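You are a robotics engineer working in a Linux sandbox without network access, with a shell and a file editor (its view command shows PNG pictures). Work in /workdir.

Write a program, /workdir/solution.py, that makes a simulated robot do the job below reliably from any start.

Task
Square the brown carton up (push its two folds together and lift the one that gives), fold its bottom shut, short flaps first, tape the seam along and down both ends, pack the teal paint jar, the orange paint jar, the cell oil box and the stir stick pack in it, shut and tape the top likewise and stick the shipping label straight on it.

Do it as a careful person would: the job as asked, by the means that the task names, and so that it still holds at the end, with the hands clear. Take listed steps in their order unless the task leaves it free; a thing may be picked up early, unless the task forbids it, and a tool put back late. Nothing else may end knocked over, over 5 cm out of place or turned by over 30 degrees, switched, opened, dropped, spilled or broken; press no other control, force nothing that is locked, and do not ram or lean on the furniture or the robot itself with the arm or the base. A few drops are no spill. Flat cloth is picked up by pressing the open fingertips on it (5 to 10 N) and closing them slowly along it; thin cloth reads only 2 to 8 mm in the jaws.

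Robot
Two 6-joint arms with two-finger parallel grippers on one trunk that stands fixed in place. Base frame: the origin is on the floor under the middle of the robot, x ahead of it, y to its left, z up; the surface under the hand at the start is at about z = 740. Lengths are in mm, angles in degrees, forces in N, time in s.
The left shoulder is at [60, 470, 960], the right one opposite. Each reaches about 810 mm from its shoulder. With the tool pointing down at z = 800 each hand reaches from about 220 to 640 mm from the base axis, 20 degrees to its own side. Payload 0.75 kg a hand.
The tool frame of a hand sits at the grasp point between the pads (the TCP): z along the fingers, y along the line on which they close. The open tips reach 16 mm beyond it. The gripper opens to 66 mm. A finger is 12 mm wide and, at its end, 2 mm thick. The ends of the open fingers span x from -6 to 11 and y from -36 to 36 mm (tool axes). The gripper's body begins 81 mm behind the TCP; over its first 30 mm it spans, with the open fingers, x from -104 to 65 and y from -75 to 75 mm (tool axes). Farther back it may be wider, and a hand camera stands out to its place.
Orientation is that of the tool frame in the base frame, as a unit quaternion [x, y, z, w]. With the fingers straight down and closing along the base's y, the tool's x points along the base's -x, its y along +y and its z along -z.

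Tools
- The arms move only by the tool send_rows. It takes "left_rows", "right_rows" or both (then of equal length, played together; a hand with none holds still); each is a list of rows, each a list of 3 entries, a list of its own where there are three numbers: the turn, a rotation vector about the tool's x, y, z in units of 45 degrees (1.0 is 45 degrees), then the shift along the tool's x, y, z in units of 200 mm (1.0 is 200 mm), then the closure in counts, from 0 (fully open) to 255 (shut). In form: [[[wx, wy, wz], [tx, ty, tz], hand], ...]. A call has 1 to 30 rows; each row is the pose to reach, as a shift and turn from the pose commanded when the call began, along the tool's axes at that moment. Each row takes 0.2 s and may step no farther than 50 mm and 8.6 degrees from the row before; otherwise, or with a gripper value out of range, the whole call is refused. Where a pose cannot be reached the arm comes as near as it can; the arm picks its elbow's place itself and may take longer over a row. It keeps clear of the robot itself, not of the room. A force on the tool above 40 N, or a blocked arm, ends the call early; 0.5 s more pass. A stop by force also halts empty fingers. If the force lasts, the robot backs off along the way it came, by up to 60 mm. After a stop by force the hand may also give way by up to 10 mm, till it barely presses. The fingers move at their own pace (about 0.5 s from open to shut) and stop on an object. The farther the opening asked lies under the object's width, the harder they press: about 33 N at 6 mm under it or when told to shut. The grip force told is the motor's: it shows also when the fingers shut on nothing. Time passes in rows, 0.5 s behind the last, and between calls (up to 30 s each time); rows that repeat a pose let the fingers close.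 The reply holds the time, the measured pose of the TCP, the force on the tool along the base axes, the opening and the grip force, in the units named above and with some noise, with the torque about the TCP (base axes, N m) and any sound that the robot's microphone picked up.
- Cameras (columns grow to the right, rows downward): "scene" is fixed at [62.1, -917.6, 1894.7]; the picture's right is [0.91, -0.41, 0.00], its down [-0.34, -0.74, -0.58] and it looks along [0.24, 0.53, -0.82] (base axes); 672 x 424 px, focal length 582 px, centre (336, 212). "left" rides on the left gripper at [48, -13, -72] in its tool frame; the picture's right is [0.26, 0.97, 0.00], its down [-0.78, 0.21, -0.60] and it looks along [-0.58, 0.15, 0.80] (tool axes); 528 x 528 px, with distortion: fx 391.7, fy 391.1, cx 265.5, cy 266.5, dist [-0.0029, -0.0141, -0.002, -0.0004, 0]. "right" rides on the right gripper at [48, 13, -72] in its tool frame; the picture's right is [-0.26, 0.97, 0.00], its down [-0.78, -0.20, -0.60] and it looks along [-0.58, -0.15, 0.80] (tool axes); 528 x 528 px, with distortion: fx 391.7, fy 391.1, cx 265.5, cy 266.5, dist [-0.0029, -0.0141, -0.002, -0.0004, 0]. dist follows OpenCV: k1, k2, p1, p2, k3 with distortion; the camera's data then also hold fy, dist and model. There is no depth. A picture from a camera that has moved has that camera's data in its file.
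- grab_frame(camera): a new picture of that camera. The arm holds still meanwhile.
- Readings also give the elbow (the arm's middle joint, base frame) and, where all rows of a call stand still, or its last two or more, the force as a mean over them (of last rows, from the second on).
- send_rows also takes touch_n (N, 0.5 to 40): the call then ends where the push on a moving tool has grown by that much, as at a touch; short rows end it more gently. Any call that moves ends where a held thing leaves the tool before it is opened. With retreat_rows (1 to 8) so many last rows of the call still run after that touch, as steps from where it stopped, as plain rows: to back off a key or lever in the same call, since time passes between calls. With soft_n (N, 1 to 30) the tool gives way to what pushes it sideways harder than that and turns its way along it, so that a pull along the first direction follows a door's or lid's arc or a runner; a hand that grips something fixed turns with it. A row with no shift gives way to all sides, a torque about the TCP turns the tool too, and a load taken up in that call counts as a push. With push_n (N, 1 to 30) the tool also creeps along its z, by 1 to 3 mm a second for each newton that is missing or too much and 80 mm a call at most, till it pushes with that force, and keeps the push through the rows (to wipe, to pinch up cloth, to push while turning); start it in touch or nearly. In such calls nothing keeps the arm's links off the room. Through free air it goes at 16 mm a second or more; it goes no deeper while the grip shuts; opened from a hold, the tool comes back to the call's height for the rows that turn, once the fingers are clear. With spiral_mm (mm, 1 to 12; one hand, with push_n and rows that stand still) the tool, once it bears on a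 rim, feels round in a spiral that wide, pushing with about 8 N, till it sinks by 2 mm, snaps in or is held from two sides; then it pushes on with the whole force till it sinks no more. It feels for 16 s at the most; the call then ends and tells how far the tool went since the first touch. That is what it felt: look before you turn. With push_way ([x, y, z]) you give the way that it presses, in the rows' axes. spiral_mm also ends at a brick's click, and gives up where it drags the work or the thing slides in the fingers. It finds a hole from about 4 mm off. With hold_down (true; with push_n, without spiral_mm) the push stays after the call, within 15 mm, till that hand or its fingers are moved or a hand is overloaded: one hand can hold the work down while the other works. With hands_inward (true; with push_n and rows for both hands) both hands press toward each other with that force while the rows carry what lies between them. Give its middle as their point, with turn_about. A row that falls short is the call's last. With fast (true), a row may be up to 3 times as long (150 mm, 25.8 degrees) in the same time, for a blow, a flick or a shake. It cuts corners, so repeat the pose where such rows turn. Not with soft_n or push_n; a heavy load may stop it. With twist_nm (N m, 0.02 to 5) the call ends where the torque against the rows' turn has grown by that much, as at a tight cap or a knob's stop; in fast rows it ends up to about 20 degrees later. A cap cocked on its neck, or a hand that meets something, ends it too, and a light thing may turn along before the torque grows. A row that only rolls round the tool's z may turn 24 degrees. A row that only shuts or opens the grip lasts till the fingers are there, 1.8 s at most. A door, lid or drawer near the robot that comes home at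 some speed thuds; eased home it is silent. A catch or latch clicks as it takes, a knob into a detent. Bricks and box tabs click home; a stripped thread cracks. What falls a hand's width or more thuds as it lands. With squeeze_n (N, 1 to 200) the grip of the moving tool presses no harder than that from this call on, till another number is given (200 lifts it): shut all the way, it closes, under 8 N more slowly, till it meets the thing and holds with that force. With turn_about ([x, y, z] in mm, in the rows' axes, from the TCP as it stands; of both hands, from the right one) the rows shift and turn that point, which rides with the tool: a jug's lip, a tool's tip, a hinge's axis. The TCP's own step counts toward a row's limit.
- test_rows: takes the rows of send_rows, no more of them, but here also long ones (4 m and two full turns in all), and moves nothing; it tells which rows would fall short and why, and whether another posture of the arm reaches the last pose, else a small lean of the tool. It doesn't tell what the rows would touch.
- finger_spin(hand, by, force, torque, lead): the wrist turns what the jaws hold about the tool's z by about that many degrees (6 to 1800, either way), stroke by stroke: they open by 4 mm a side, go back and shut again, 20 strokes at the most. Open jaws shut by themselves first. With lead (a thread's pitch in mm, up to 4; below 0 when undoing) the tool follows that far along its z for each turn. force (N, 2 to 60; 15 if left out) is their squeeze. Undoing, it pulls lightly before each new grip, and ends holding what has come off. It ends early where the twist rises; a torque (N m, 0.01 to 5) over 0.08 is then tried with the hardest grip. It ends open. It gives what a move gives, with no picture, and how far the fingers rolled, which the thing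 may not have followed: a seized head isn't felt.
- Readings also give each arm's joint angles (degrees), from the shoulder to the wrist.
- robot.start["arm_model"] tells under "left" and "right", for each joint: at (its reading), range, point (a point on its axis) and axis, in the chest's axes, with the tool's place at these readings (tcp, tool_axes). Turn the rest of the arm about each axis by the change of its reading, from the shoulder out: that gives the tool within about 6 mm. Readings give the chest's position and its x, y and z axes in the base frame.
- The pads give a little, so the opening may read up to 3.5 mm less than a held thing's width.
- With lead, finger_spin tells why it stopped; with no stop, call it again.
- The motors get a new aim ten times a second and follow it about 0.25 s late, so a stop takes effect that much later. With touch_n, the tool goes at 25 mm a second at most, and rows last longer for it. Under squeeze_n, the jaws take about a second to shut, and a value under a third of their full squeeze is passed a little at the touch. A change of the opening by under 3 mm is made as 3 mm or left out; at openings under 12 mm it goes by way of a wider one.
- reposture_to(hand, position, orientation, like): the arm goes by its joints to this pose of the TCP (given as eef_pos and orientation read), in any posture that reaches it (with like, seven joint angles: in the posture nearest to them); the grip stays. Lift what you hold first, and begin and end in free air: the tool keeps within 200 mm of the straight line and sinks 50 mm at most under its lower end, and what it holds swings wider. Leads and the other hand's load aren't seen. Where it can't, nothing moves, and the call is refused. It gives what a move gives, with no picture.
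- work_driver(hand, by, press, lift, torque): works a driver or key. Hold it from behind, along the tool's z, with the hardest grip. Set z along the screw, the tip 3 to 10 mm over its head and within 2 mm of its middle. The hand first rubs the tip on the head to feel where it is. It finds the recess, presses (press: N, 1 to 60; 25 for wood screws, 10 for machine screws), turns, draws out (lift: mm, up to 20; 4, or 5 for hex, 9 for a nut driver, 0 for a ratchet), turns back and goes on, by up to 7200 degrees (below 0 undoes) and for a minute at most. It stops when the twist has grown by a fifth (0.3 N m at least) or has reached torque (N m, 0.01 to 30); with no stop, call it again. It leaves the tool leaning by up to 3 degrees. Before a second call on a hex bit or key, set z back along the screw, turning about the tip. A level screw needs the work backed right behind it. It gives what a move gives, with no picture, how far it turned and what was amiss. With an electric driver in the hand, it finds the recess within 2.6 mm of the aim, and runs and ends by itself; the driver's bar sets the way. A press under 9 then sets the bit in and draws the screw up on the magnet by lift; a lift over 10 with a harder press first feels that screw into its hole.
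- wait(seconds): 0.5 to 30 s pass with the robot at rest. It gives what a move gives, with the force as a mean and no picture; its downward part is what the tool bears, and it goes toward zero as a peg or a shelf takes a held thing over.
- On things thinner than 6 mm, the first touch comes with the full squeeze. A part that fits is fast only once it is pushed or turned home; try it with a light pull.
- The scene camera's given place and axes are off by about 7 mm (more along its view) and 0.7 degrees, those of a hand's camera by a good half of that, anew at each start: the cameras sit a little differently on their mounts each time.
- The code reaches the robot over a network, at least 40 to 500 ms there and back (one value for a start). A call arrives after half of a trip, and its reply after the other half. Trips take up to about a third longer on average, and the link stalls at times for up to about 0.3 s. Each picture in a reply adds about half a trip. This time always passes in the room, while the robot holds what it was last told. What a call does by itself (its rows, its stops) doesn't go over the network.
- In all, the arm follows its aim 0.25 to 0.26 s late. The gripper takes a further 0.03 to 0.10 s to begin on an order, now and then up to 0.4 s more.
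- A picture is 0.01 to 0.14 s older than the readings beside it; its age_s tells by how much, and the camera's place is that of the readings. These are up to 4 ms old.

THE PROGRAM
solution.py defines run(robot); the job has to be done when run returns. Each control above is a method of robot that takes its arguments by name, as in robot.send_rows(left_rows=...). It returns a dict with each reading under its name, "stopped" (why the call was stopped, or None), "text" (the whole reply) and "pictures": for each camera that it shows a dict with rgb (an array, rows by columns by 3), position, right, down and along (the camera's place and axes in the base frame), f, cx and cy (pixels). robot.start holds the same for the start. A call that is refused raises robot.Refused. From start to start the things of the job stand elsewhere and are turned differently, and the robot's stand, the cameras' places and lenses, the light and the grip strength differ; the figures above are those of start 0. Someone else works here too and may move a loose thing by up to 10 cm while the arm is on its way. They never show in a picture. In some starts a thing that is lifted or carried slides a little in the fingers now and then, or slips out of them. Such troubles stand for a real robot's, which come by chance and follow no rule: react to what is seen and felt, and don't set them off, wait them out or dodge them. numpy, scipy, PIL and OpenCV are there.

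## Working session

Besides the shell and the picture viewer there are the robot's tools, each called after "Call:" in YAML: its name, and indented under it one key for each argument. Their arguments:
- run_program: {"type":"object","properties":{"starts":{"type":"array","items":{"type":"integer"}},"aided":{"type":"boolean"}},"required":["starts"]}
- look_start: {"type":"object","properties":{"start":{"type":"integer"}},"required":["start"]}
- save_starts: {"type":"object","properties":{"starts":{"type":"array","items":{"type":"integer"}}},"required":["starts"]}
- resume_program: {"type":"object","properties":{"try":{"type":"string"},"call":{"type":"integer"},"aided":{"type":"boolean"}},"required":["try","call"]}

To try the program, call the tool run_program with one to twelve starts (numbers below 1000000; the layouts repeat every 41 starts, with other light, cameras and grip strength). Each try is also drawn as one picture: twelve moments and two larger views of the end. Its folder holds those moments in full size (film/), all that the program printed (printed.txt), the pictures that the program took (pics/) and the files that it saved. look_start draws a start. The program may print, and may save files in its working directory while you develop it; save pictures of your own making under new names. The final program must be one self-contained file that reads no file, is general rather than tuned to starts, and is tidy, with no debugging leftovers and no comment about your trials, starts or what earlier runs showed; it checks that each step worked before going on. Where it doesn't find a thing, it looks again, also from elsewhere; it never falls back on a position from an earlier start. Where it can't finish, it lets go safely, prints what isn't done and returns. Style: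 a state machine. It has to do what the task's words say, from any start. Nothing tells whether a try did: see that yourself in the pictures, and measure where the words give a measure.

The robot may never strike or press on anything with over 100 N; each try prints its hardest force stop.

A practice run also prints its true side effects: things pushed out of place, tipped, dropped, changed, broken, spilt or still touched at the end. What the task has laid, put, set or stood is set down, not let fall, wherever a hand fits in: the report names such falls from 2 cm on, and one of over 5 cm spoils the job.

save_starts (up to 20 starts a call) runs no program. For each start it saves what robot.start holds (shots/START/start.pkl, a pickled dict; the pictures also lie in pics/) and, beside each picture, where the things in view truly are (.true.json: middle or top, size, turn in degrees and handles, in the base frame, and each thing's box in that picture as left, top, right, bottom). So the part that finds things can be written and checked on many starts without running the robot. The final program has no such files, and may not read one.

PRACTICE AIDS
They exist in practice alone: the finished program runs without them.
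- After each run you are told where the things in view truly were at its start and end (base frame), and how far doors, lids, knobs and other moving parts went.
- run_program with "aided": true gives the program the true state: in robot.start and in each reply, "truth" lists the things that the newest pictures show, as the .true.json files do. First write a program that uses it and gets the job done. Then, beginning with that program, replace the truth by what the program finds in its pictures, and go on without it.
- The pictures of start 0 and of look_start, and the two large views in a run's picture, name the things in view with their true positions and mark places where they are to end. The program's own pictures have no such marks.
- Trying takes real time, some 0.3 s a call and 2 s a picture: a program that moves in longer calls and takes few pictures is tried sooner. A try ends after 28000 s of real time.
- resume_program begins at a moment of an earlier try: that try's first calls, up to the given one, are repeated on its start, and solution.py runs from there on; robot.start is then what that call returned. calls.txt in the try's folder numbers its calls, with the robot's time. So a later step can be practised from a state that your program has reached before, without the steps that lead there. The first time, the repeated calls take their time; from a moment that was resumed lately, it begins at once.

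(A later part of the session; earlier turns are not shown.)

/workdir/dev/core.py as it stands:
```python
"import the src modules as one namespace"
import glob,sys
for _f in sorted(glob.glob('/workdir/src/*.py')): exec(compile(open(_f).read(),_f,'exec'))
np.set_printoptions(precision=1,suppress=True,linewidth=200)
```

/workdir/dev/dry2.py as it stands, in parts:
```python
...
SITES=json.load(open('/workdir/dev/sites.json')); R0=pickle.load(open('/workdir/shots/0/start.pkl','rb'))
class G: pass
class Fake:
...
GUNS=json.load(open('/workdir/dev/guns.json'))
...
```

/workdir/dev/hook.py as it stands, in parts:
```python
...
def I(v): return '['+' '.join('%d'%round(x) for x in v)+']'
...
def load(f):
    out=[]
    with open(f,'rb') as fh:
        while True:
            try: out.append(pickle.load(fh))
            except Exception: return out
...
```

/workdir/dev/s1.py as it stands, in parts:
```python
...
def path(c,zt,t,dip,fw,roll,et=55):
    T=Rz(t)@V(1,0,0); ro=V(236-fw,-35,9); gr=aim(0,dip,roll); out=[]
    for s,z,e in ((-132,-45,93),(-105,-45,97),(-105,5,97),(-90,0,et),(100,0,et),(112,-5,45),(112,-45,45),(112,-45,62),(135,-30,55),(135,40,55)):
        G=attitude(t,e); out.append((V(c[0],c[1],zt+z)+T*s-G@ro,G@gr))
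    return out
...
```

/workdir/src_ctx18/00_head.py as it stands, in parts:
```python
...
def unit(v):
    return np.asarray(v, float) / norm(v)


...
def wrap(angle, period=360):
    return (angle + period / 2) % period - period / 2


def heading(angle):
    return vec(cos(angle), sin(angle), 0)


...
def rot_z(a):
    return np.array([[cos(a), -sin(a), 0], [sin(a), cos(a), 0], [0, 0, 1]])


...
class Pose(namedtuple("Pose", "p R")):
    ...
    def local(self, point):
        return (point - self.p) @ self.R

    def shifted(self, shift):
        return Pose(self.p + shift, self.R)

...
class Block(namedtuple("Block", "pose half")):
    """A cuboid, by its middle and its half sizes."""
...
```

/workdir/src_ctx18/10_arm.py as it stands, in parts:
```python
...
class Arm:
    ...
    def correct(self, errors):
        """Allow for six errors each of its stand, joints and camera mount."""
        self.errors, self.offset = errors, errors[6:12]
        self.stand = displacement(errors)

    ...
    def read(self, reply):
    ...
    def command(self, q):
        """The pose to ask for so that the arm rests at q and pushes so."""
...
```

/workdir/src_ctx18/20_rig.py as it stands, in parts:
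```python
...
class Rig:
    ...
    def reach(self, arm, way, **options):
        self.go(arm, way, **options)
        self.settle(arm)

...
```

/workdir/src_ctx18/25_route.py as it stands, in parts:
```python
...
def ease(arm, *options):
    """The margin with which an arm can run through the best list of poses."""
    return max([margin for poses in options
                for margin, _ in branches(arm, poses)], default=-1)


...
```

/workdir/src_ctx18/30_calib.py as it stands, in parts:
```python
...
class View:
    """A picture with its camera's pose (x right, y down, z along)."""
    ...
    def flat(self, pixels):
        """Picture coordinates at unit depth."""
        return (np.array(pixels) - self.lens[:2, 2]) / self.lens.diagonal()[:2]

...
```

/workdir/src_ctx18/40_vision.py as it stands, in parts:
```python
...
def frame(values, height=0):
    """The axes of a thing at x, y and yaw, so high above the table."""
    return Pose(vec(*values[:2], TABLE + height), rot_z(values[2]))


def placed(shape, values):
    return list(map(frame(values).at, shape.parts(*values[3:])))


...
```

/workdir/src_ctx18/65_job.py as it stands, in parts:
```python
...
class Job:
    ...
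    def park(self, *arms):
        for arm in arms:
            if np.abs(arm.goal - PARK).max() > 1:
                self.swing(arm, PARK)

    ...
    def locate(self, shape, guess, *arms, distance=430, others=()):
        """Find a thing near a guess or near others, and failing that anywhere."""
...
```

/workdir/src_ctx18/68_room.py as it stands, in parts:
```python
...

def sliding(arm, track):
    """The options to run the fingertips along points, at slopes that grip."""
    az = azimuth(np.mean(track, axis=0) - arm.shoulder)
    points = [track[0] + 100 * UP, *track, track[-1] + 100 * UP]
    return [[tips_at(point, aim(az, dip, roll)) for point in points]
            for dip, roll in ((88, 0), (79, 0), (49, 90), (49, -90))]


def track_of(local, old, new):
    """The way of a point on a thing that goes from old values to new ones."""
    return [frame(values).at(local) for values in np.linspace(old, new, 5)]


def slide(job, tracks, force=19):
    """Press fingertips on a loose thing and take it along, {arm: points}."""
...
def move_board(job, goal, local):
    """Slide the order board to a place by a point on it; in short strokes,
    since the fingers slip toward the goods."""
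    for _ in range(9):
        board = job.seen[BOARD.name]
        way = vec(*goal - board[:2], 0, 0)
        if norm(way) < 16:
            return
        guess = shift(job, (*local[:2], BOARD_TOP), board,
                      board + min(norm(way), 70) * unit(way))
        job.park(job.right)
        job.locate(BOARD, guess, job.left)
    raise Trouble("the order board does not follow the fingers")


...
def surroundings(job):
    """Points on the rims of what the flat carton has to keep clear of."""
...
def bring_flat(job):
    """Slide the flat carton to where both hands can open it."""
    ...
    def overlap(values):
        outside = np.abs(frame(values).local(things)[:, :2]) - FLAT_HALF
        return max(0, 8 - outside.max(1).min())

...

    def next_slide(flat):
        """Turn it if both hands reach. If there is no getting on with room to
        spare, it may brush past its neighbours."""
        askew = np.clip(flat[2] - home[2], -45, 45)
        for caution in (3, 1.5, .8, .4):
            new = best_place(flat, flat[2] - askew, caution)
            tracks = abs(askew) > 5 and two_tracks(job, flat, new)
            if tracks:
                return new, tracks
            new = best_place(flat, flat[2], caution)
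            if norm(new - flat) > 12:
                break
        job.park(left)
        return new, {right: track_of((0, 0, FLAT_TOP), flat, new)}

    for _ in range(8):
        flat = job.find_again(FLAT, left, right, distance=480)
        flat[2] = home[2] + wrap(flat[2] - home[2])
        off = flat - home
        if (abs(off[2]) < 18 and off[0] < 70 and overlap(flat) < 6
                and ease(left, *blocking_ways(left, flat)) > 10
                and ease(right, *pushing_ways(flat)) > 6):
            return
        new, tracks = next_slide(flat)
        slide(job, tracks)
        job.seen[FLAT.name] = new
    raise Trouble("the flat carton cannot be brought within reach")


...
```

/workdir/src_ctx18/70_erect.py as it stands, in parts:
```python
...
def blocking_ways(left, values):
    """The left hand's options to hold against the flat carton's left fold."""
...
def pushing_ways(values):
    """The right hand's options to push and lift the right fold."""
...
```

```bash
cd /workdir && for d in runs/148_*; do echo $d; sed -n '/== survey/,/== square up/p' $d/log.txt | grep -E 'loc.*flat|TROUBLE|==|spot' | cut -c1-120 | head -30; done; awk '{print}' runs/147_start238/calls.txt | sed -n '105,150p' | cut -c1-140; ls runs/147_start238/pics | sed -n '20,130p' | grep png | tr '\n' ' '
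```

```text
runs/148_start238
== survey @69
  shift [-6 0] spot [350 -120 740]
== clear space @84
== bring carton @118
  loc #125 flat c q93 [507 -270 0] d[2 -1 -1] 
  loc #138 flat c q92 [397 -237 3] d[0 1 1] 
  loc #152 flat c q96 [420 -204 -42] d[1 0 0] 
  loc #166 flat c q88 [389 -232 -85] d[0 0 -1] 
== square up @164
runs/148_start279
== survey @69
  shift [-6 -2] spot [350 -120 740]
== clear space @84
== bring carton @128
  loc #135 flat c q94 [505 -273 0] d[0 -1 -1] 
  loc #148 flat c q91 [397 -237 4] d[-1 0 0] 
  loc #162 flat c q94 [412 -253 3] d[0 -1 -1] 
  loc #176 flat c q95 [421 -217 -38] d[0 -1 0] 
  loc #190 flat c q94 [398 -186 -67] d[0 -1 0] 
  loc #203 flat c q94 [343 -222 -81] d[-2 0 0] 
  loc #217 flat c q91 [351 -222 -92] d[0 0 0] 
== square up @215
105 192.5 s send_rows
106 193.7 s send_rows
107 195.8 s send_rows
108 199.4 s send_rows
109 199.5 s grab_frame
110 199.6 s grab_frame
111 203.3 s send_rows
112 205.5 s send_rows
113 207.3 s send_rows
114 208.5 s send_rows
115 210.5 s send_rows
116 211.7 s send_rows
117 213.8 s send_rows
118 217.4 s send_rows
119 217.5 s grab_frame
120 217.6 s grab_frame
121 221.3 s send_rows
122 221.4 s grab_frame
123 224.4 s send_rows
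124 224.5 s grab_frame
125 224.6 s grab_frame
126 229.5 s send_rows
127 233.3 s send_rows
128 235.5 s send_rows
129 237.2 s send_rows
130 238.4 s send_rows
131 242.0 s send_rows
132 243.2 s send_rows
133 245.4 s send_rows
134 250.2 s send_rows
135 250.2 s grab_frame
136 254.3 s send_rows
137 254.4 s grab_frame
138 254.5 s grab_frame
139 261.0 s send_rows
140 265.1 s send_rows
141 267.2 s send_rows
142 269.0 s send_rows
143 270.2 s send_rows
144 272.2 s send_rows
145 273.4 s send_rows
146 275.6 s send_rows
147 280.4 s send_rows
148 280.5 s grab_frame
149 284.5 s send_rows
150 284.6 s grab_frame
017_left.png 020_left.png 022_left.png 025_left.png 027_left.png 030_left.png 032_left.png 035_left.png 037_left.png 042_left.png 045_left.png 049_right.png 052_right.png 054_right.png 057_right.png 059_right.png 062_right.png 064_right.png 068_right.png 071_right.png 073_right.png 076_right.png 078_right.png 081_right.png 083_right.png 086_right.png 093_left.png 096_left.png 099_right.png 1004_right.png 1005_scene.png 1009_right.png 1025_right.png 1027_left.png 1029_right.png 102_right.png 1030_scene.png 1032_left.png 1033_scene.png 104_right.png 1060_right.png 1061_scene.png 106_scene.png 108_left.png 109_scene.png 1109_left.png 1111_right.png 1112_scene.png 1115_left.png 1116_right.png 1117_scene.png 111_left.png 112_scene.png 1132_left.png 1134_right.png 1135_scene.png 
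```

```bash
cd /workdir && F=$(ls runs/147_start238/pics/*_scene.png | awk -F'/' '{split($NF,a,"_"); if (a[1]+0>=120 && a[1]+0<=560) print a[1]+0, $0}' | sort -n | cut -d' ' -f2); echo $F | tr ' ' '\n' | sed 's/.*\///' | tr '\n' ' '; python - <<'E'
import glob,cv2,numpy as np,re
fs=sorted([f for f in glob.glob('/workdir/runs/147_start238/pics/*_scene.png') if 120<=int(f.split('/')[-1].split('_')[0])<=540],key=lambda f:int(f.split('/')[-1].split('_')[0]))
ims=[]
for f in fs:
    im=cv2.imread(f)[40:340,120:480].copy(); im=cv2.resize(im,None,fx=.6,fy=.6,interpolation=cv2.INTER_AREA); cv2.putText(im,f.split('/')[-1][:3],(2,14),0,.5,(0,255,0),1); ims.append(im)
while len(ims)%7: ims.append(ims[0]*0)
cv2.imwrite('/workdir/dev/a.png',np.vstack([np.hstack(ims[i:i+7]) for i in range(0,len(ims),7)]))
E
```

```text
121_scene.png 132_scene.png 143_scene.png 148_scene.png 163_scene.png 178_scene.png 192_scene.png 206_scene.png 220_scene.png 234_scene.png 248_scene.png 265_scene.png 279_scene.png 293_scene.png 307_scene.png 321_scene.png 334_scene.png 347_scene.png 360_scene.png 376_scene.png 389_scene.png 402_scene.png 415_scene.png 428_scene.png 441_scene.png 454_scene.png 467_scene.png 483_scene.png 496_scene.png 510_scene.png 524_scene.png 529_scene.png 
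```

View /workdir/dev/a.png

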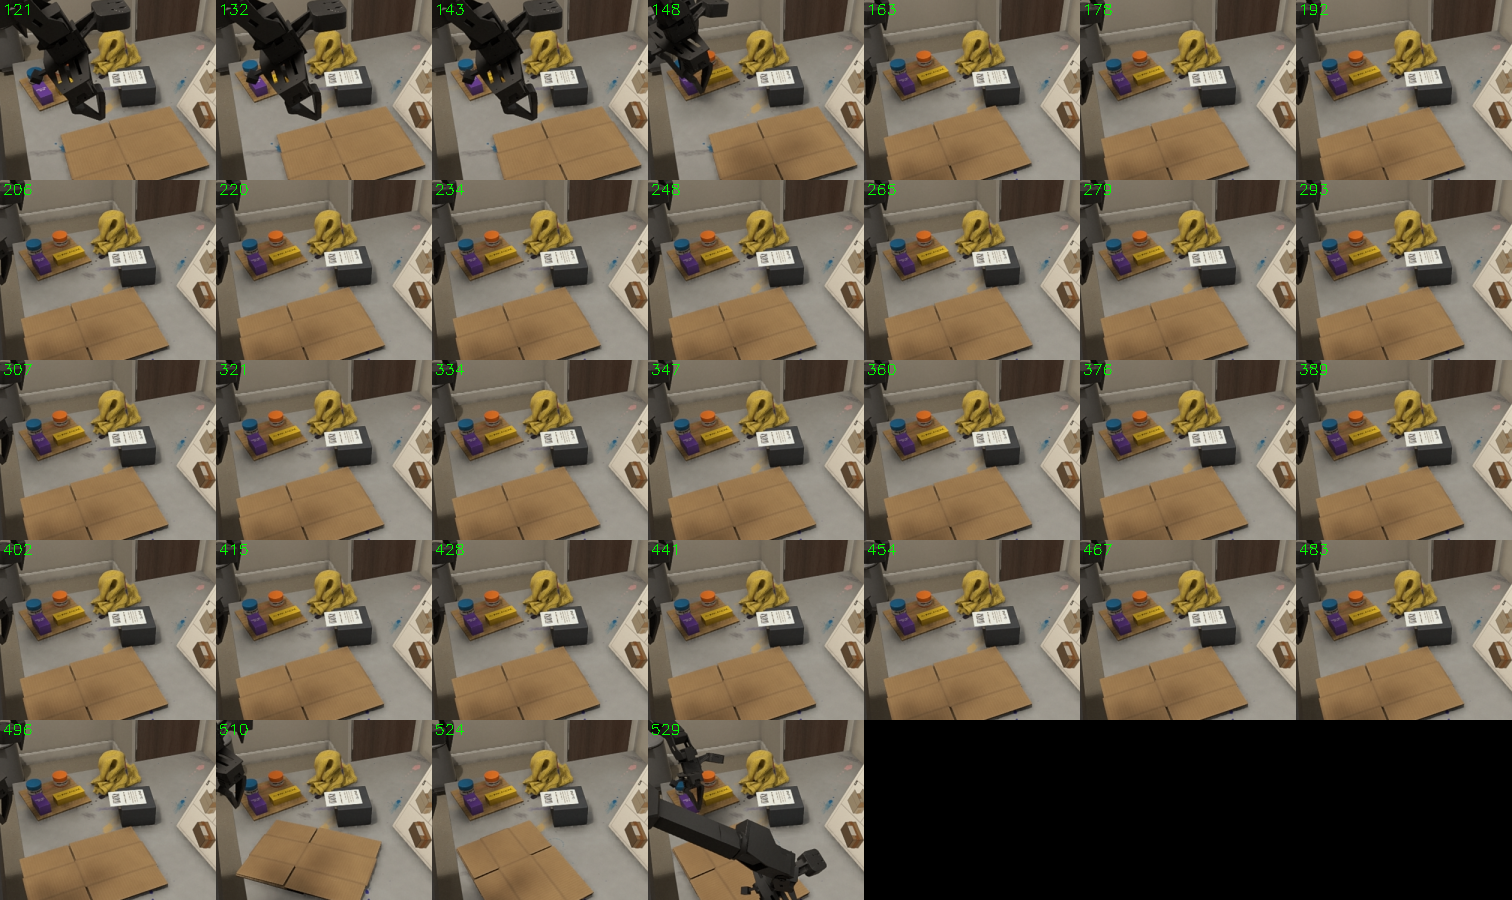

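```bash
cd /workdir && cat dev/dry2.py; ls dev/*.py | tr '\n' ' '
```

```text
#!/usr/bin/env python3
# usage: dry2.py [-u STATE] layouts... : kinematic run of the whole state machine with ideal vision; prints failures and small clearances
import os; os.environ['OMP_NUM_THREADS']=os.environ['OPENBLAS_NUM_THREADS']='1'
import sys,json,pickle,traceback; sys.path.insert(0,'/workdir/dev')
from core import *
import core
import layouts
SITES=json.load(open('/workdir/dev/sites.json')); R0=pickle.load(open('/workdir/shots/0/start.pkl','rb'))
class G: pass
class Fake:
    class Refused(Exception): pass
    def __init__(s): s.start=R0; s.r=dict(R0,stopped=None,heard=None,text='')
    def send_rows(s,**kw):
        G.calls+=1
        for a in G.job.rig.arms:
            h=a.name; q=a.goal; p=a.forward(q)
            s.r[h+'_eef_pos']=p.p.tolist(); s.r[h+'_orientation']=Rotation.from_matrix(p.R).as_quat().tolist(); s.r[h+'_joint angles']=np.insert(q,2,0).tolist(); s.r[h+'_ft_force']=[0,0,0]; s.r[h+'_finger_gap']=66*(1-a.grip/255)
        return s.r
    def reposture_to(s,**kw): return s.r
    def wait(s,**kw): return s.r
def note(k,v,lim):
    if v<lim:
        fr=[x for x in traceback.extract_stack() if '/src/7' in x.filename or '/src/68' in x.filename]
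        k=(f'{fr[-1].name[:9]}{fr[-1].lineno}' if fr else G.state,k); G.low[k]=min(G.low.get(k,99),v)
def boxdist(pts,pose,lo,hi):
    l=pose.local(pts); return np.maximum(vec(*lo)-l,l-vec(*hi)).max(1).min()
DENSE=np.vstack([HAND_POINTS,[(x,y,z) for x in(-22,22) for y in(-37,0,37) for z in(-81,-111)],[(-65,y,-81) for y in(-25,25)]]); DENSE=DENSE[DENSE[:,2]<0]
def points(a,q):
    g=33*(1-a.grip/255)+2; ax,pt,tool=a.links(q)
    return tool.at(np.vstack([DENSE,[(0,y*(g+t),z) for y in(-1,1) for z,t in((16,0),(-30,14))],*a.held])),np.linspace(pt[2],pt[3],6)
def gundist(p): return min(boxdist(p,frame(G.job.seen['tape gun']),*b) for b in(((-61,-12,0),(77,12,51)),((85,-28,0),(177,78,63)),((177,-47,0),(248,25,63))))
GUNS=json.load(open('/workdir/dev/guns.json'))
play0=Rig.play
def play(s,paths,*a,**k):
    j=G.job
    for i in range(len(next(iter(paths.values())))):
        P={m:points(m,paths[m][i] if m in paths else m.goal) for m in s.arms}
        (pl,fl),(pr,fr)=P.values(); d=lambda a,b:norm(a[:,None]-b,axis=2).min()
        note('arms',min(d(pl,pr),d(pl,fr)-30,d(fl,pr)-30),14)
        for m in paths:
            p=P[m][0]; n=m.name[0]
            note(n+'plat',PLATFORM.clearance(p),6); note(n+'table',p[:len(DENSE),2].min()-TABLE,6)
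            note(n+'joint',m.margin(paths[m][i]),3.5); note(n+'elbow',paths[m][i][2]-CRANK,14)
            if 'label' not in G.state: note(n+'label',boxdist(p,frame(j.seen['label']),(-57,-59,0),(86,59,76)),8)
            if not any(w in G.state for w in('pack','clear','top','label','restore')): note(n+'goods',boxdist(p,frame(j.seen[BOARD.name]),(-88,-88,0),(88,88,50)),4)
            if not any(w in G.state for w in('tape',)): note(n+'gun',gundist(p),20)
    if j.box and 'tape' not in G.state: note('boxgun',j.box.block.clearance(frame(j.seen['tape gun'],37).at(GUN_OUTLINE)),20)
    return play0(s,paths,*a,**k)
Rig.play=play; Rig.look=lambda s,arm=None:setattr(G,'pics',G.pics+1)
core.fit=lambda shape,guess,views,*a:Fit(1+(shape.name=='carton' and 'tape' in G.state and guess[-1]>80 and any(f.line.startswith('require(min') for f in traceback.extract_stack())),np.array(guess,float))
core.feel_table=lambda rig,arm,pose:(rig.go(arm,pose),pose)[1]; core.start_fold=lambda rig,a,b,u:(rig.move(a,b),rig.move(a.shifted(12*u),b.shifted(8*UP-12*u)))
core.require=lambda ok,msg:None
core.shows_tape=lambda *a:True; core.table_edge=lambda v:G.edge; core.slits=lambda v,f,a:-a
core.search=lambda shape,views,*v,**k:Fit(1,G.true[shape.name].copy())
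core.stands_out=lambda *a:True
loc0=Job.locate
def loc(j,shape,guess,*a,**k):
    if os.environ.get('V') and G.state=='bring carton': G.path+=' '+str(np.rint(guess).astype(int))
    return loc0(j,shape,guess,*a,**k)
Job.locate=loc
def one(s):
    G.path=str(np.rint(SITES[s]['flat']).astype(int)) if os.environ.get('V') else ''
    T=layouts.layout(s); S=SITES[s]; G.edge=max(S['e']+12,228); G.calls=G.pics=0; G.low={}
    t=T.get('red tape gun') or dict(handles=[[358,-620,777]],yaw=0)
    G.true={'flat carton':vec(*S['flat']),'order board':vec(*S['board'],5),'label':vec(*S['label']),'tape gun':vec(*GUNS.get(str(s),[G.edge+130,min(-540,placed(FLAT,vec(*S['flat']))[1][:,1].min()-205),0]))}
    for g,p in zip(GOODS,((-50,55),(50,55),(-65,-45),(38,-45))): G.true[g.name]=vec(*frame(S['board']).at((*p,0))[:2],S['board'][2]+90*('oil' in g.name))
    j=G.job=Job(Fake()); j.seen=dict(G.true); err=''
    for a in j.rig.arms: a.goal=a.q=PARK; a.sent=a.command(PARK)
    G.state='survey'
    while G.state and G.state!=UNTIL:
        try: STATES[G.state].action(j)
        except Exception as e: err=f'FAIL {G.state}: {e!r} '+str([(f.filename.split('/')[-1][:2],f.lineno) for f in traceback.extract_tb(e.__traceback__)][1:4]); break
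        G.state=STATES[G.state].then
    return f'{s} x{j.spot[0]:.0f} c{G.calls} p{G.pics} '+' '.join(f"{a}:{b}={v:.0f}" for (a,b),v in G.low.items())+' '+err+G.path
if __name__=='__main__':
    a=sys.argv[1:]; UNTIL=None
    if a[:1]==['-u']: UNTIL=a[1]; a=a[2:]
    import multiprocessing as mp
    with mp.Pool(2) as p:
        for l in p.imap(one,[int(x) for x in a] or range(41)): print(l,flush=True)
dev/ba.py dev/c.py dev/calrun.py dev/caltest.py dev/cam.py dev/core.py dev/cr.py dev/dry.py dev/dry2.py dev/ed.py dev/exp.py dev/exp_full.py dev/final_143.py dev/final_147.py dev/fitk.py dev/fl.py dev/fr.py dev/g.py dev/genposes.py dev/gl.py dev/gv.py dev/hook.py dev/id.py dev/ip.py dev/ip2.py dev/ip3.py dev/kin.py dev/la.py dev/layouts.py dev/lb.py dev/lib.py dev/lm.py dev/m2.py dev/mont.py dev/p.py dev/pm.py dev/reg.py dev/rep.py dev/s1.py dev/seq.py dev/sg.py dev/sl.py dev/sq.py dev/stub.py dev/sv.py dev/t.py dev/t1.py dev/t2.py dev/t3.py dev/t_label.py dev/tab.py dev/tp.py dev/vt.py dev/why.py 
```

```bash
cd /workdir && cat > dev/bf.py <<'E'
#!/usr/bin/env python3
# planner simulation of bring_flat with noisy slides
import sys; sys.path.insert(0,'/workdir/dev')
from dry2 import *
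import dry2
def one(arg):
    s,N=arg; out=[]
    for seed in range(N):
        rng=np.random.default_rng(seed); S=SITES[s]; edge=max(S['e']+12,228)
        j=G.job=Job(Fake())
        for a in j.rig.arms: a.goal=a.q=PARK; a.sent=a.command(PARK)
        sh=vec(*rng.normal(0,4,2),0)
        label=vec(*S['label'])+sh; gun=vec(*GUNS.get(str(s),[edge+130,min(-540,placed(FLAT,vec(*S['flat']))[1][:,1].min()-205),0]))+sh
        roll=frame(gun).shifted(rot_z(gun[2])@ROLL); feeder=frame(label).shifted(15*heading(label[2]))
        for arm in j.rig.arms: arm.obstacles=[PLATFORM,Block(feeder,vec(72,59,LABEL_HEIGHT)),Block(roll,vec(50,50,63))]
        j.spot=vec(np.clip(edge+122+rng.normal(0,3),350,415),np.clip(label[1],-140,-120),TABLE); j.turn_y=np.clip(roll.p[1]+335,STAND_Y,-130)
        b=vec(*S['board'],5); b[1]=max(b[1],j.turn_y+380-rng.uniform(0,16))
        j.seen={FLAT.name:vec(*S['flat'])+sh,BOARD.name:b,LABEL.name:label,GUN.name:gun}
        T=dict(v=j.seen[FLAT.name].copy(),n=0,ov=0,path=[]); lost=rng.uniform(5,24)
        things=surroundings(j)
        def ov(v): return -(np.abs(frame(v).local(things)[:,:2])-FLAT_HALF).max(1).min()
        def find(shape,*a,**k):
            new=j.seen[FLAT.name]; d=new-T['v']; d[2]=wrap(d[2]); L=norm(d[:2])
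            if T.get('hands')==1: T['v']=T['v']+vec(*d[:2]*max(0,L-lost)/max(L,1),rng.normal(0,.1*max(0,L-lost)))
            elif T.get('hands')==2: T['v']=T['v']+d*rng.uniform(.7,1)+vec(*rng.normal(0,8,2),0)
            T['hands']=0; T['ov']=max(T['ov'],ov(T['v'])); T['path'].append(np.rint(T['v']).astype(int).tolist())
            j.seen[FLAT.name]=T['v']+rng.normal(0,.3,3); return j.seen[FLAT.name]
        def sl(job,tracks,*a): T['n']+=1; T['hands']=len(tracks)
        j.find_again=find; j.park=lambda *a:None; core.slide=sl
        ok=False
        for k in range(3):
            try: core.bring_flat(j); ok=True; break
            except Trouble: pass
        out.append((T['n'] if ok else -T['n'],round(T['ov'])))
        if os.environ.get('V') and (not ok or T['n']>8): print(s,seed,round(lost),T['path'][:12])
    return f"{s} n{[o[0] for o in out]} ov{max(o[1] for o in out)}"
if __name__=='__main__':
    import multiprocessing as mp
    N=int(sys.argv[1])
    with mp.Pool(2) as p:
        for l in p.imap(one,[(int(x),N) for x in sys.argv[2:] or range(41)]): print(l,flush=True)
E
cd dev && time V=1 timeout 500 python bf.py 10 33 0
```

```text
33 n[3, 4, 4, 4, 3, 6, 4, 4, 4, 4] ov5
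0 n[1, 1, 1, 1, 1, 3, 1, 1, 2, 1] ov7
real	0m18.999s
user	0m23.722s
sys	0m0.115s
```

```bash
cd /workdir/dev && cat ../runs/147_start238/pics/206_scene.json | head -c 600; echo; grep -n "class View" -A32 ../src/40_vision.py ../src/30_calib.py | head -60
```

```text
{"position": [289.6, -895.5, 1489.7], "right": [0.9478, -0.3189, 0.0], "down": [-0.2058, -0.6116, -0.7639], "along": [0.2436, 0.7241, -0.6453], "f": 582.5, "cx": 336.0, "cy": 212.0, "age_s": 0.05}
../src/30_calib.py:9:class View:
../src/30_calib.py-10-    """A picture with its camera's pose (x right, y down, z along)."""
../src/30_calib.py-11-
../src/30_calib.py-12-    def __init__(self, picture, arm):
../src/30_calib.py-13-        self.arm = arm
../src/30_calib.py-14-        self.lens = np.array([[picture["f"], 0, picture["cx"]],
../src/30_calib.py-15-                              [0, picture.get("fy", picture["f"]),
../src/30_calib.py-16-                               picture["cy"]], [0, 0, 1]])
../src/30_calib.py-17-        self.rgb = cv2.undistort(
../src/30_calib.py-18-            np.ascontiguousarray(picture["rgb"], np.uint8), self.lens,
../src/30_calib.py-19-            np.array(picture.get("dist", np.zeros(5)), float))
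../src/30_calib.py-20-        self.grey = None                # how this camera shows the table
../src/30_calib.py-21-        self.told = camera_pose(picture)
../src/30_calib.py-22-        if arm:
../src/30_calib.py-23-            self.model = copy(arm)
../src/30_calib.py-24-            self.raw = arm.nearby(arm.q - arm.offset, arm.stand.then(
../src/30_calib.py-25-                self.told).then(arm.mount.inverse()))
../src/30_calib.py-26-
../src/30_calib.py-27-    def correct(self, errors):
../src/30_calib.py-28-        """Set the pose for the errors of the scene camera or of the arm."""
../src/30_calib.py-29-        if self.arm:
../src/30_calib.py-30-            self.model.correct(errors)
../src/30_calib.py-31-            self.q = self.raw + self.model.offset
../src/30_calib.py-32-            self.pose = self.model.forward(self.q).then(self.model.mount).then(
../src/30_calib.py-33-                displacement(errors[12:], np.zeros(3)))
../src/30_calib.py-34-        else:
../src/30_calib.py-35-            self.pose = displacement(errors).then(self.told)
../src/30_calib.py-36-
../src/30_calib.py-37-    def twists(self):
../src/30_calib.py-38-        """The camera's shift (mm) and turn (rad) per unit of each error."""
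../src/30_calib.py-39-        units = np.repeat([1, np.radians(1)], 3)
../src/30_calib.py-40-        by_stand = np.eye(6)
../src/30_calib.py-41-        by_stand[:3, 3:] = np.cross(self.pose.p - MIDDLE, np.eye(3))
```

```bash
cd /workdir/dev && cat > t4.py <<'E'
from hook import *
st=load('/workdir/runs/148_start238/states.bin')
j=[pickle.loads(v)[0] for n,k,v in st if n<=136][-1]
fs=sorted([f for f in glob.glob('/workdir/runs/147_start238/pics/*_scene.png') if 160<=int(f.split('/')[-1].split('_')[0])<=524],key=lambda f:int(f.split('/')[-1].split('_')[0]))
g=vec(397,-240,4)
for f in fs:
    pic=json.load(open(f[:-3]+'json')); pic['rgb']=cv2.imread(f)[:,:,::-1]
    v=View(pic,None); v.correct(j.rig.scene_error); v.grey=j.rig.greys.get(None)
    r=fit(FLAT,g,[v]); print(f.split('/')[-1][:3],I(r.values),'%.2f'%r.quality,end=' | '); g=r.values
print(); print({k:I(v) for k,v in j.seen.items()},j.spot,j.turn_y)
E
python t4.py
```

```text
163 [395 -234 3] 0.86 | 178 [397 -243 3] 0.88 | 192 [397 -242 3] 0.87 | 206 [397 -242 3] 0.87 | 220 [397 -241 3] 0.88 | 234 [396 -241 3] 0.86 | 248 [396 -241 3] 0.88 | 265 [396 -240 3] 0.87 | 279 [396 -240 3] 0.86 | 293 [396 -240 3] 0.86 | 307 [395 -239 3] 0.87 | 321 [395 -239 3] 0.86 | 334 [395 -239 3] 0.86 | 347 [395 -239 3] 0.86 | 360 [395 -239 3] 0.86 | 376 [395 -238 4] 0.86 | 389 [395 -238 4] 0.88 | 402 [395 -239 4] 0.86 | 415 [395 -238 4] 0.87 | 428 [394 -239 4] 0.86 | 441 [395 -238 4] 0.85 | 454 [394 -239 4] 0.86 | 467 [395 -238 4] 0.85 | 483 [395 -239 4] 0.86 | 496 [394 -239 4] 0.86 | 510 [414 -223 4] 0.00 | 524 [430 -171 13] 0.43 | 
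{'teal paint jar': '[298 187 7]', 'orange paint jar': '[395 211 3]', 'cell oil box': '[308 86 104]', 'stir stick pack': '[409 109 14]', 'order board': '[362 146 13 7]', 'label': '[572 -34 -11]', 'flat carton': '[395 -240 0]', 'tape gun': '[368 -746 24]'} [ 350. -120.  740.] -220.0
```

```bash
cd /workdir && for d in runs/14[12]_* runs/148_*; do echo -n "$d: "; sed -n '/== clear space/,/== bring/p' $d/log.txt | grep -E 'loc.*order' | sed -E 's/.*\[([-0-9]+) ([-0-9]+) ([-0-9]+) [-0-9]+\].*/\2/' | tr '\n' ' '; echo -n ' | '; sed -n '/== restore/,$p' $d/log.txt | grep -E 'loc.*order' | sed -E 's/.*\[([-0-9]+) ([-0-9]+) ([-0-9]+) [-0-9]+\].*/\2/' | tr '\n' ' '; echo -n ' | flat '; sed -n '/== bring/,/== square/p' $d/log.txt | grep -cE 'loc.*flat'; done; grep -n "def place_box" -A22 src/*.py | cut -d- -f3- ; grep -n "def unit" -A3 src/*.py
```

```text
runs/141_start144: 157  | 157  | flat 2
runs/141_start148: 54 101 138 147  | 148 75 60  | flat 3
runs/141_start151: 151 214  | 214 145  | flat 1
runs/141_start152: 126 179 214  | 214 142 120  | flat 2
runs/141_start153: 62 127 155  | 155 80 58  | flat 2
runs/141_start154: -85 -15 49 109 158  | 158 83 9 -62 -84  | flat 2
runs/141_start155: 110 159 214  | 214 140 99  | flat 2
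runs/141_start156: 94 148  | 145 92  | flat 6
runs/141_start157: -78 -20 29 79 126 150  | 155 76 9 -59 -72  | flat 4
runs/141_start158: 185  | 186  | flat 2
runs/141_start159: 216  | 216  | flat 3
runs/141_start160: 169  | 170  | flat 2
runs/142_start162: 177  | 175  | flat 2
runs/142_start163: 102 150 165  | 165 98  | flat 2
runs/142_start164: 32 85 138 148  | 148 76 29  | flat 2
runs/142_start165: 88 135 146  | 147 89  | flat 1
runs/142_start166: 66 113 144 146  | 146 75  | flat 2
runs/142_start167: 76 122 148  | 149 79  | flat 2
runs/142_start168: 78 121 150 154  | 153 86  | flat 2
runs/142_start169: 75 122 148  | 148 74  | flat 3
runs/142_start170: 174 200 209 216  | 216 175  | flat 2
runs/142_start171: 210  | 210  | flat 1
runs/142_start172: 137 151  | 151  | flat 1
runs/142_start173: 11 77 145  | 146 69 14  | flat 3
runs/148_start238: 96 141 146  |  | flat 4
runs/148_start279: 94 131 144 147  |  | flat 7
src/72_flaps.py:150:def place_box(job, place, mm, deg):
    """See that the carton stands at a place, and hardly farther from the left
    arm. Returns its flaps' angles."""
    for _ in range(4):
        flaps, box = job.find_box(), job.box
        off, askew = box.centre - place.centre, abs(box.seam - place.seam)
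        if norm(off) < mm and off[1] > -16 and askew < deg:
            return flaps
        if flaps[0] < 20:
            take_flap(job, NEAR)
            carry(job, place)
        else:
            slide_box(job, place, askew > deg - 1)
    raise Trouble("the carton cannot be brought to its place")


def fold_longs(job):
    """Fold the far long flap against the right hand, then the near one while
    the left hand bears down on the far one."""
    place_box(job, spot_for(job), 25, 8)
    rig, left, right, box = job.rig, job.left, job.right, job.box

    def stroke(side, axes):
src/00_head.py:39:def unit(v):
src/00_head.py-40-    return np.asarray(v, float) / norm(v)
src/00_head.py-41-
src/00_head.py-42-
```

```bash
cd /workdir && for d in runs/14[12]_*; do echo -n "${d:5}: "; sed -n '/== stick label/,/== press/p' $d/log.txt | grep -E 'loc.*carton' | sed -E 's/^[^[]*\[([-0-9]+) ([-0-9]+) ([-0-9]+) .*/(\1,\2,\3)/' | tr '\n' ' '; echo; done; grep -n "place_box" src/*.py
```

```text
141_start144: (347,-104,142) (358,-166,141) (356,-163,140) 
141_start148: (357,-106,143) (363,-163,142) (363,-162,143) 
141_start151: (398,-104,142) (411,-166,141) (411,-165,143) 
141_start152: (403,-106,142) (414,-168,141) (415,-166,142) 
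141_start153: (407,-106,141) (420,-167,141) (422,-165,143) 
141_start154: (347,-107,143) (353,-163,143) (354,-162,142) 
141_start155: (351,-109,140) (359,-162,140) (361,-160,142) 
141_start156: (343,-108,141) (355,-163,141) (355,-161,141) 
141_start157: (354,-108,142) (358,-224,141) (357,-223,142) 
141_start158: (350,-114,141) (355,-163,140) (356,-161,140) 
141_start159: (347,-107,141) (360,-164,139) (359,-161,139) 
141_start160: (357,-106,143) (363,-165,144) (364,-164,144) 
142_start162: (357,-102,143) (354,-278,138) (355,-277,139) 
142_start163: (347,-106,142) (354,-163,141) (354,-161,141) 
142_start164: (352,-108,142) (360,-164,141) (360,-163,142) 
142_start165: (347,-109,141) (355,-165,142) (355,-163,142) 
142_start166: (346,-109,142) (354,-164,140) (354,-163,141) 
142_start167: (410,-114,141) (412,-171,139) (412,-169,139) 
142_start168: (400,-109,142) (411,-166,140) (411,-164,141) 
142_start169: (355,-111,142) (353,-278,137) (353,-278,137) 
142_start170: (348,-109,141) (354,-163,141) (354,-162,141) 
142_start171: (355,-109,142) (360,-164,142) (361,-164,142) 
142_start172: (341,-105,143) (355,-164,142) (355,-163,142) 
142_start173: (347,-106,143) (359,-165,141) (359,-163,142) 
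src/72_flaps.py:95:    place_box(job, stand_for(job, job.box.top), 40, 14)
src/72_flaps.py:97:        place_box(job, stand_for(job, job.box.top, STAND_Y + 25), 15, 5)
src/72_flaps.py:150:def place_box(job, place, mm, deg):
src/72_flaps.py:169:    place_box(job, spot_for(job), 25, 8)
src/74_tape.py:164:    place_box(job, spot_for(job), 25, 6)
src/76_pack.py:8:    place_box(job, spot_for(job), 40, 10)
src/76_pack.py:221:        place_box(job, Box(x, y, stand.seam, top), 18, 12)
src/78_label.py:120:    place_box(job, planned.place, 16, 12)
```

```bash
cd /workdir && python - <<'E'
p='/workdir/src/68_room.py'; s=open(p).read()
def sub(a,b):
    global s
    assert s.count(a)==1,a
    s=s.replace(a,b)
sub('''def sliding(arm, track):''','''SLACK = 10              # added to a stroke that was lost in the arm's softness


def sliding(arm, track):''')
sub('''    for _ in range(9):
        board = job.seen[BOARD.name]''','''    stalls = 0
    for _ in range(9):
        board = job.seen[BOARD.name]''')
sub('''                      board + min(norm(way), 70) * unit(way))
        job.park(job.right)
        job.locate(BOARD, guess, job.left)
''','''                      board + min(norm(way) + stalls * SLACK, 70) * unit(way))
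        job.park(job.right)
        moved = norm((job.locate(BOARD, guess, job.left) - board)[:2])
        stalls = stalls + 1 if moved < 6 else 0
''')
sub('''    def next_slide(flat):
        """Turn it if both hands reach. If there is no getting on with room to
        spare, it may brush past its neighbours."""
        askew = np.clip(flat[2] - home[2], -45, 45)
        for caution in (3, 1.5, .8, .4):''','''    def next_slide(flat, shoves):
        """Turn it if both hands reach, else shove it with one. If shoving makes
        no room to spare, it may brush past its neighbours."""
        askew = np.clip(flat[2] - home[2], -45, 45)
        stalls = np.clip(shoves - 1, 0, 3)
        for caution in (3, 1.5, .8, .4)[stalls:]:''')
sub('''        job.park(left)
        return new, {right: track_of((0, 0, FLAT_TOP), flat, new)}

    for _ in range(8):''','''        job.park(left)
        new = new + min(stalls, 2) * SLACK * unit(new - flat)
        return new, {right: track_of((0, 0, FLAT_TOP), flat, new)}

    shoves = 0
    for _ in range(10):''')
sub('''        new, tracks = next_slide(flat)
        slide(job, tracks)
''','''        new, tracks = next_slide(flat, shoves)
        shoves = shoves + 1 if len(tracks) == 1 else 0
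        slide(job, tracks)
''')
open(p,'w').write(s)
E
cd dev && sed -i 's/lost=rng.uniform(5,24)/lost=rng.uniform(5,32)/' bf.py && time V=1 timeout 570 python bf.py 8
```

```text
0 n[1, 1, 1, 1, 1, 3, 1, 1] ov5
1 n[0, 0, 0, 0, 0, 0, 0, 0] ov0
2 n[1, 1, 1, 1, 1, 1, 1, 1] ov0
3 n[1, 1, 1, 1, 1, 1, 1, 1] ov0
4 n[1, 1, 1, 1, 1, 1, 1, 1] ov0
5 n[2, 2, 2, 1, 2, 2, 2, 2] ov21
6 n[1, 1, 1, 1, 1, 1, 1, 1] ov0
7 n[0, 0, 0, 0, 0, 0, 0, 0] ov0
8 n[0, 0, 0, 0, 0, 0, 0, 0] ov0
9 n[2, 2, 2, 2, 1, 2, 2, 2] ov0
10 n[1, 1, 1, 1, 1, 1, 1, 1] ov0
11 n[0, 0, 0, 0, 0, 0, 0, 0] ov0
12 n[0, 0, 0, 1, 0, 0, 0, 0] ov0
13 n[1, 1, 1, 1, 1, 2, 1, 1] ov0
14 n[0, 0, 0, 0, 0, 0, 0, 0] ov0
15 n[0, 0, 0, 0, 0, 0, 0, 0] ov0
16 n[1, 1, 1, 1, 1, 1, 1, 1] ov0
17 n[5, 2, 2, 2, -30, 2, 4, 2] ov4
18 n[1, 1, 1, 2, 1, 1, 1, 1] ov0
19 n[1, 1, 1, 2, 1, 1, 1, 1] ov0
20 n[2, 1, 1, 2, 2, 1, 1, 1] ov2
21 n[1, 1, 1, 1, 1, 1, 1, 1] ov8
22 n[2, 2, 2, 2, 1, 2, 2, 2] ov2
23 n[1, 1, 1, 1, 1, 1, 1, 1] ov0
24 n[8, 5, 6, 2, 5, 4, 7, 4] ov11
25 n[2, 2, 2, 2, 2, 2, 2, 2] ov1
26 n[2, 1, 1, 2, 2, 2, 1, 2] ov6
27 n[3, 2, 2, 2, 4, 3, 3, 2] ov39
28 n[0, 0, 0, 0, 0, 0, 1, 0] ov0
29 n[0, 0, 0, 0, 0, 0, 0, 0] ov0
30 n[2, 1, 2, 2, 2, 1, 2, 2] ov6
31 n[2, 1, 1, 2, 3, 1, 1, 1] ov24
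32 n[1, 1, 1, 1, 1, 1, 1, 1] ov0
33 n[3, 4, 4, 4, 3, 6, 4, 6] ov4
34 n[6, 4, 4, 5, 5, 3, 4, 7] ov23
35 n[1, 1, 1, 1, 2, 1, 1, 1] ov0
36 n[1, 1, 1, 1, 1, 2, 1, 1] ov0
37 n[1, 1, 1, 1, 1, 1, 1, 1] ov0
38 n[2, 1, 1, 1, 2, 1, 1, 1] ov0
39 n[1, 1, 1, 1, 1, 1, 1, 1] ov0
40 n[1, 1, 1, 1, 1, 1, 1, 1] ov6
real	1m44.073s
user	3m12.917s
sys	0m0.124s
```

```bash
cd /workdir/dev && python - <<'E'
s=open('bf.py').read()
s=s.replace("T['path'].append(np.rint(T['v']).astype(int).tolist())","v=T['v'].copy(); v[2]=-90+wrap(v[2]+90); o=-(np.abs(frame(v).local(things)[:,:2])-FLAT_HALF).max(1); T['path'].append('%d,%d,%d:%s%d/%d/%d'%(*v,'LBGP'[o.argmax()//32],o.max(),ease(j.left,*blocking_ways(j.left,v)),ease(j.right,*pushing_ways(v))))")
s=s.replace("T['n']>8): print(s,seed,round(lost),T['path'][:12])","T['n']>int(os.environ['V']) or T['ov']>20): print(s,seed,round(lost),'x%d'%j.spot[0],*T['path'][:9],flush=True)")
open('bf.py','w').write(s)
E
V=4 python bf.py 8 17 24 27 34 5 31; python -c "
import json; g=json.load(open('guns.json')); S=json.load(open('sites.json'))
for k in (17,24,27,34,5,31): print(k,g.get(str(k)),S[k])"
```

```text
17 0 27 x355 418,-310,-112:G-28/-1/25 399,-278,-114:P-12/-1/14 399,-278,-114:P-12/-1/14 399,-271,-114:P-8/-1/13 400,-261,-115:P-14/-1/13 361,-235,-92:L-25/18/34
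24 0 27 x358 421,-370,-54:P-18/-1/20 420,-356,-54:P-14/-1/17 420,-356,-54:P-14/-1/17 408,-316,-57:P-7/1/28 405,-306,-57:L-4/3/28 365,-240,-86:L0/20/39 365,-240,-86:L0/20/39 365,-240,-86:L0/20/39 357,-234,-85:L-7/21/38
24 1 13 x357 422,-366,-54:P-15/-1/20 419,-328,-52:P-8/-1/23 419,-328,-52:P-8/-1/23 418,-318,-52:L-8/-1/24 400,-278,-52:P6/-1/27 343,-227,-89:P-16/22/34
24 2 21 x355 421,-371,-54:P-17/-1/20 418,-350,-53:P-11/-1/21 418,-350,-53:P-11/-1/21 416,-326,-52:P-6/-1/24 401,-286,-48:P6/-1/25 371,-221,-81:L6/22/41 349,-215,-87:L-14/24/35
24 4 21 x361 418,-370,-54:P-16/-1/20 420,-351,-57:P-14/-1/19 418,-348,-56:P-11/-1/19 410,-325,-61:L-2/0/29 377,-256,-66:P3/3/37 349,-229,-86:L-11/22/37
24 6 32 x350 425,-362,-54:P-14/-1/20 417,-330,-51:P-8/-1/23 417,-330,-51:P-8/-1/23 413,-306,-53:P-4/-1/25 368,-241,-85:L-1/19/39 368,-241,-85:L-1/19/39 368,-241,-85:L-1/19/39 366,-239,-85:L-3/20/39
27 4 21 x358 372,-431,-77:P-9/-1/12 373,-291,-99:L35/3/33 362,-353,-97:P-13/-1/36 345,-251,-117:L38/-1/-1 352,-224,-92:L-5/21/33
17 4 21 x358 415,-310,-112:G-28/-1/25 398,-274,-118:P-8/-1/6 398,-274,-118:P-8/-1/6 400,-265,-120:P-1/-1/3 403,-256,-120:P-9/-1/3 403,-256,-120:P-9/-1/3 403,-256,-120:P-9/-1/3 403,-256,-120:P-9/-1/3 403,-256,-120:P-9/-1/3
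34 0 27 x352 398,-392,-101:G-35/-1/35 377,-340,-104:P-10/-1/29 377,-340,-104:P-10/-1/29 379,-331,-105:P-10/-1/29 370,-306,-105:P-4/-1/18 341,-260,-100:P9/13/10 353,-236,-91:L-13/20/34
17 n[5, 2, 2, 2, -30, 2, 4, 2] ov4
24 n[8, 5, 6, 2, 5, 4, 7, 4] ov11
27 n[3, 2, 2, 2, 4, 3, 3, 2] ov39
34 3 8 x352 406,-402,-101:G-35/-1/37 370,-336,-107:P-1/-1/12 389,-331,-108:P-16/-1/29 381,-312,-107:L-5/-1/24 348,-213,-106:P18/16/-1 356,-209,-90:L-19/23/33
5 4 21 x361 493,-382,-59:L-19/-1/14 417,-243,-84:L21/15/38 363,-240,-89:L-15/19/37
34 4 21 x355 395,-392,-101:G-35/-1/35 377,-335,-110:P1/-1/9 384,-329,-110:P-3/-1/15 385,-311,-113:P-4/-1/9 371,-271,-116:L14/-1/-1 343,-232,-93:P-5/20/30
31 4 21 x373 374,-410,-96:P-28/-1/40 360,-246,-122:P24/-1/-1 375,-240,-95:L1/15/33 367,-234,-91:L-18/19/35
34 7 13 x350 398,-390,-101:G-35/-1/35 370,-327,-104:P-7/-1/24 371,-325,-104:P-8/-1/26 378,-317,-105:P-8/-1/26 380,-293,-110:L1/-1/11 379,-306,-110:P0/-1/11 362,-263,-110:L22/1/-1 346,-225,-94:P-7/20/30
34 n[6, 4, 4, 5, 5, 3, 4, 7] ov23
5 n[2, 2, 2, 1, 2, 2, 2, 2] ov21
31 n[2, 1, 1, 2, 3, 1, 1, 1] ov24
17 [365.0, -694.0, 18.0] {'s': 17, 'e': 220, 'l': 495.0, 'flat': [418.1641870220286, -310.20878249951716, -112.0], 'board': [384.55095467920574, 10.424146081906834, -79.0], 'label': [582.0, -40.0, 21.0]}
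24 [359.0, -762.0, 8.0] {'s': 24, 'e': 223.0, 'l': 405.0, 'flat': [421.0851501716206, -369.519830851106, -54.0], 'board': [373.14458198474415, 63.780521452544185, 81.0], 'label': [552.0, -142.0, -8.0]}
27 [346.0, -774.0, 8.0] {'s': 27, 'e': 220, 'l': 231.0, 'flat': [375.2307969587328, -431.06743294059066, -77.0], 'board': [377.7784793490748, -23.889013669592345, -88.0], 'label': [553.0, -119.0, -8.0]}
34 [364.0, -726.0, -5.0] {'s': 34, 'e': 217, 'l': 384.0, 'flat': [398.3717350101802, -392.113039052831, -101.0], 'board': [387.69217340064563, -85.80995433109061, -87.0], 'label': [558.0, -95.0, -8.0]}
5 [329.0, -784.0, -1.0] {'s': 5, 'e': 223, 'l': 438.0, 'flat': [495.77180049949806, -381.368353219161, -59.0], 'board': [385.0748725913623, 77.02297071130728, -96.0], 'label': [564.0, -69.0, 10.0]}
31 None {'s': 31, 'e': 235.0, 'l': 30.0, 'flat': [377.41658959881414, -410.2406587680311, -96.0], 'board': [357.2410418850192, -80.55689112413557, -108.0], 'label': [577.0, -29.0, -2.0]}
```

```bash
cd /workdir && python - <<'E'
p='/workdir/src/68_room.py'; s=open(p).read()
def sub(a,b):
    global s
    assert s.count(a)==1,a
    s=s.replace(a,b)
sub('''        stalls = np.clip(shoves - 1, 0, 3)
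        for caution in (3, 1.5, .8, .4)[stalls:]:''','''        stalls = max(shoves - 1, 0)
        for caution in vec(3, 1.5, .8, .4) / 2 ** stalls:''')
sub('''        if (abs(off[2]) < 18 and off[0] < 70 and overlap(flat) < 6
''','''        if (abs(off[2]) < 18 and off[0] < 70 and overlap(flat) < max(6, 3 * shoves)
''')
open(p,'w').write(s)
E
cd dev && sed -i "s/ or T\['ov'\]>20//" bf.py && time V=9 timeout 570 python bf.py 30 17 24 27 34 5 31 33 20 22 25 26 30 38 9
```

```text
17 n[5, 2, 2, 2, 5, 2, 4, 2, 5, 4, 2, 2, 2, 3, 5, 4, 5, 2, 2, 2, 4, 4, 5, 2, 2, 2, 5, 5, 2, 2] ov7
24 n[8, 5, 6, 2, 5, 4, 7, 4, 9, 5, 5, 4, 4, 2, 4, 5, 4, 3, 8, 5, 5, 6, 5, 5, 3, 2, 9, 8, 4, 4] ov15
27 25 5 x352 376,-431,-77:P-14/-1/12 367,-230,-32:P29/-1/21 483,-356,-15:L-55/-1/-1 408,-296,-4:L0/-1/-1 389,-327,-4:P-1/-1/-1 401,-285,-4:L9/-1/-1 393,-314,-6:P-2/-1/-1 378,-255,-5:L31/-1/-1 365,-219,-39:P33/-1/25
27 n[3, 2, 2, 2, 4, 3, 3, 2, 3, 1, 2, 2, 1, 2, 3, 2, 2, 1, 2, 2, 2, 1, 1, 2, 2, 12, 6, 1, 2, 2] ov39
34 n[6, 4, 4, 5, 5, 3, 4, 7, 3, 6, 5, 3, 4, 5, 3, 9, 8, 4, 2, 5, 8, 5, 5, 4, 2, 3, 5, 6, 2, 4] ov30
5 n[2, 2, 2, 1, 2, 2, 2, 2, 2, 2, 2, 2, 2, 2, 2, 2, 2, 2, 2, 2, 2, 2, 2, 2, 2, 4, 2, 2, 2, 2] ov21
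31 n[2, 1, 1, 2, 3, 1, 1, 1, 1, 1, 1, 1, 1, 2, 1, 2, 2, 2, 2, 1, 2, 1, 2, 1, 1, 2, 2, 2, 1, 1] ov26
33 25 5 x350 512,-270,1:L-33/-1/-1 399,-241,26:P10/-1/-1 467,-370,40:G-31/-1/-1 423,-265,54:P-16/-1/-1 395,-274,54:P0/-1/-1 439,-267,54:L-14/-1/-1 396,-248,51:P9/-1/-1 417,-211,52:L18/-1/-1 372,-209,17:P28/-1/-1
33 26 27 x353 503,-282,1:L-33/-1/-1 424,-261,12:L1/-1/-1 418,-288,15:P-10/-1/-1 418,-288,15:P-10/-1/-1 415,-276,14:L-6/-1/-1 404,-272,15:P-1/-1/-1 400,-261,18:L7/-1/-1 387,-245,15:P14/-1/-1 377,-201,-25:P24/-1/14
33 n[3, 4, 4, 4, 3, 6, 4, 6, 4, 4, 4, 3, 4, 3, 3, 4, 3, 3, 8, 4, 3, 3, 3, 4, 4, 17, 10, 3, 3, 4] ov29
20 n[2, 1, 1, 2, 2, 1, 1, 1, 1, 1, 1, 1, 1, 2, 1, 2, 2, 1, 1, 1, 2, 1, 1, 1, 1, 2, 1, 2, 1, 1] ov2
22 n[2, 2, 2, 2, 1, 2, 2, 2, 2, 2, 2, 2, 2, 2, 2, 2, 1, 2, 2, 2, 2, 2, 2, 2, 2, 2, 2, 2, 2, 2] ov2
25 n[2, 2, 2, 2, 2, 2, 2, 2, 2, 2, 2, 2, 2, 2, 4, 2, 2, 2, 2, 2, 2, 2, 4, 2, 2, 2, 2, 2, 2, 2] ov5
26 n[2, 1, 1, 2, 2, 2, 1, 2, 1, 1, 1, 1, 1, 3, 1, 2, 2, 1, 1, 1, 2, 1, 1, 1, 1, 1, 1, 1, 1, 1] ov6
30 n[2, 1, 2, 2, 2, 1, 2, 2, 1, 2, 2, 1, 2, 2, 1, 2, 2, 2, 1, 1, 2, 2, 2, 1, 1, 1, 1, 2, 1, 1] ov6
38 n[2, 1, 1, 1, 2, 1, 1, 1, 1, 1, 1, 1, 2, 1, 1, 2, 1, 1, 1, 1, 1, 1, 1, 1, 1, 1, 1, 2, 1, 1] ov0
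9 n[2, 2, 2, 2, 1, 2, 2, 2, 2, 2, 2, 2, 2, 2, 2, 2, 1, 2, 2, 2, 2, 2, 2, 2, 2, 2, 2, 2, 2, 2] ov7
real	4m16.346s
user	7m53.558s
sys	0m0.136s
```

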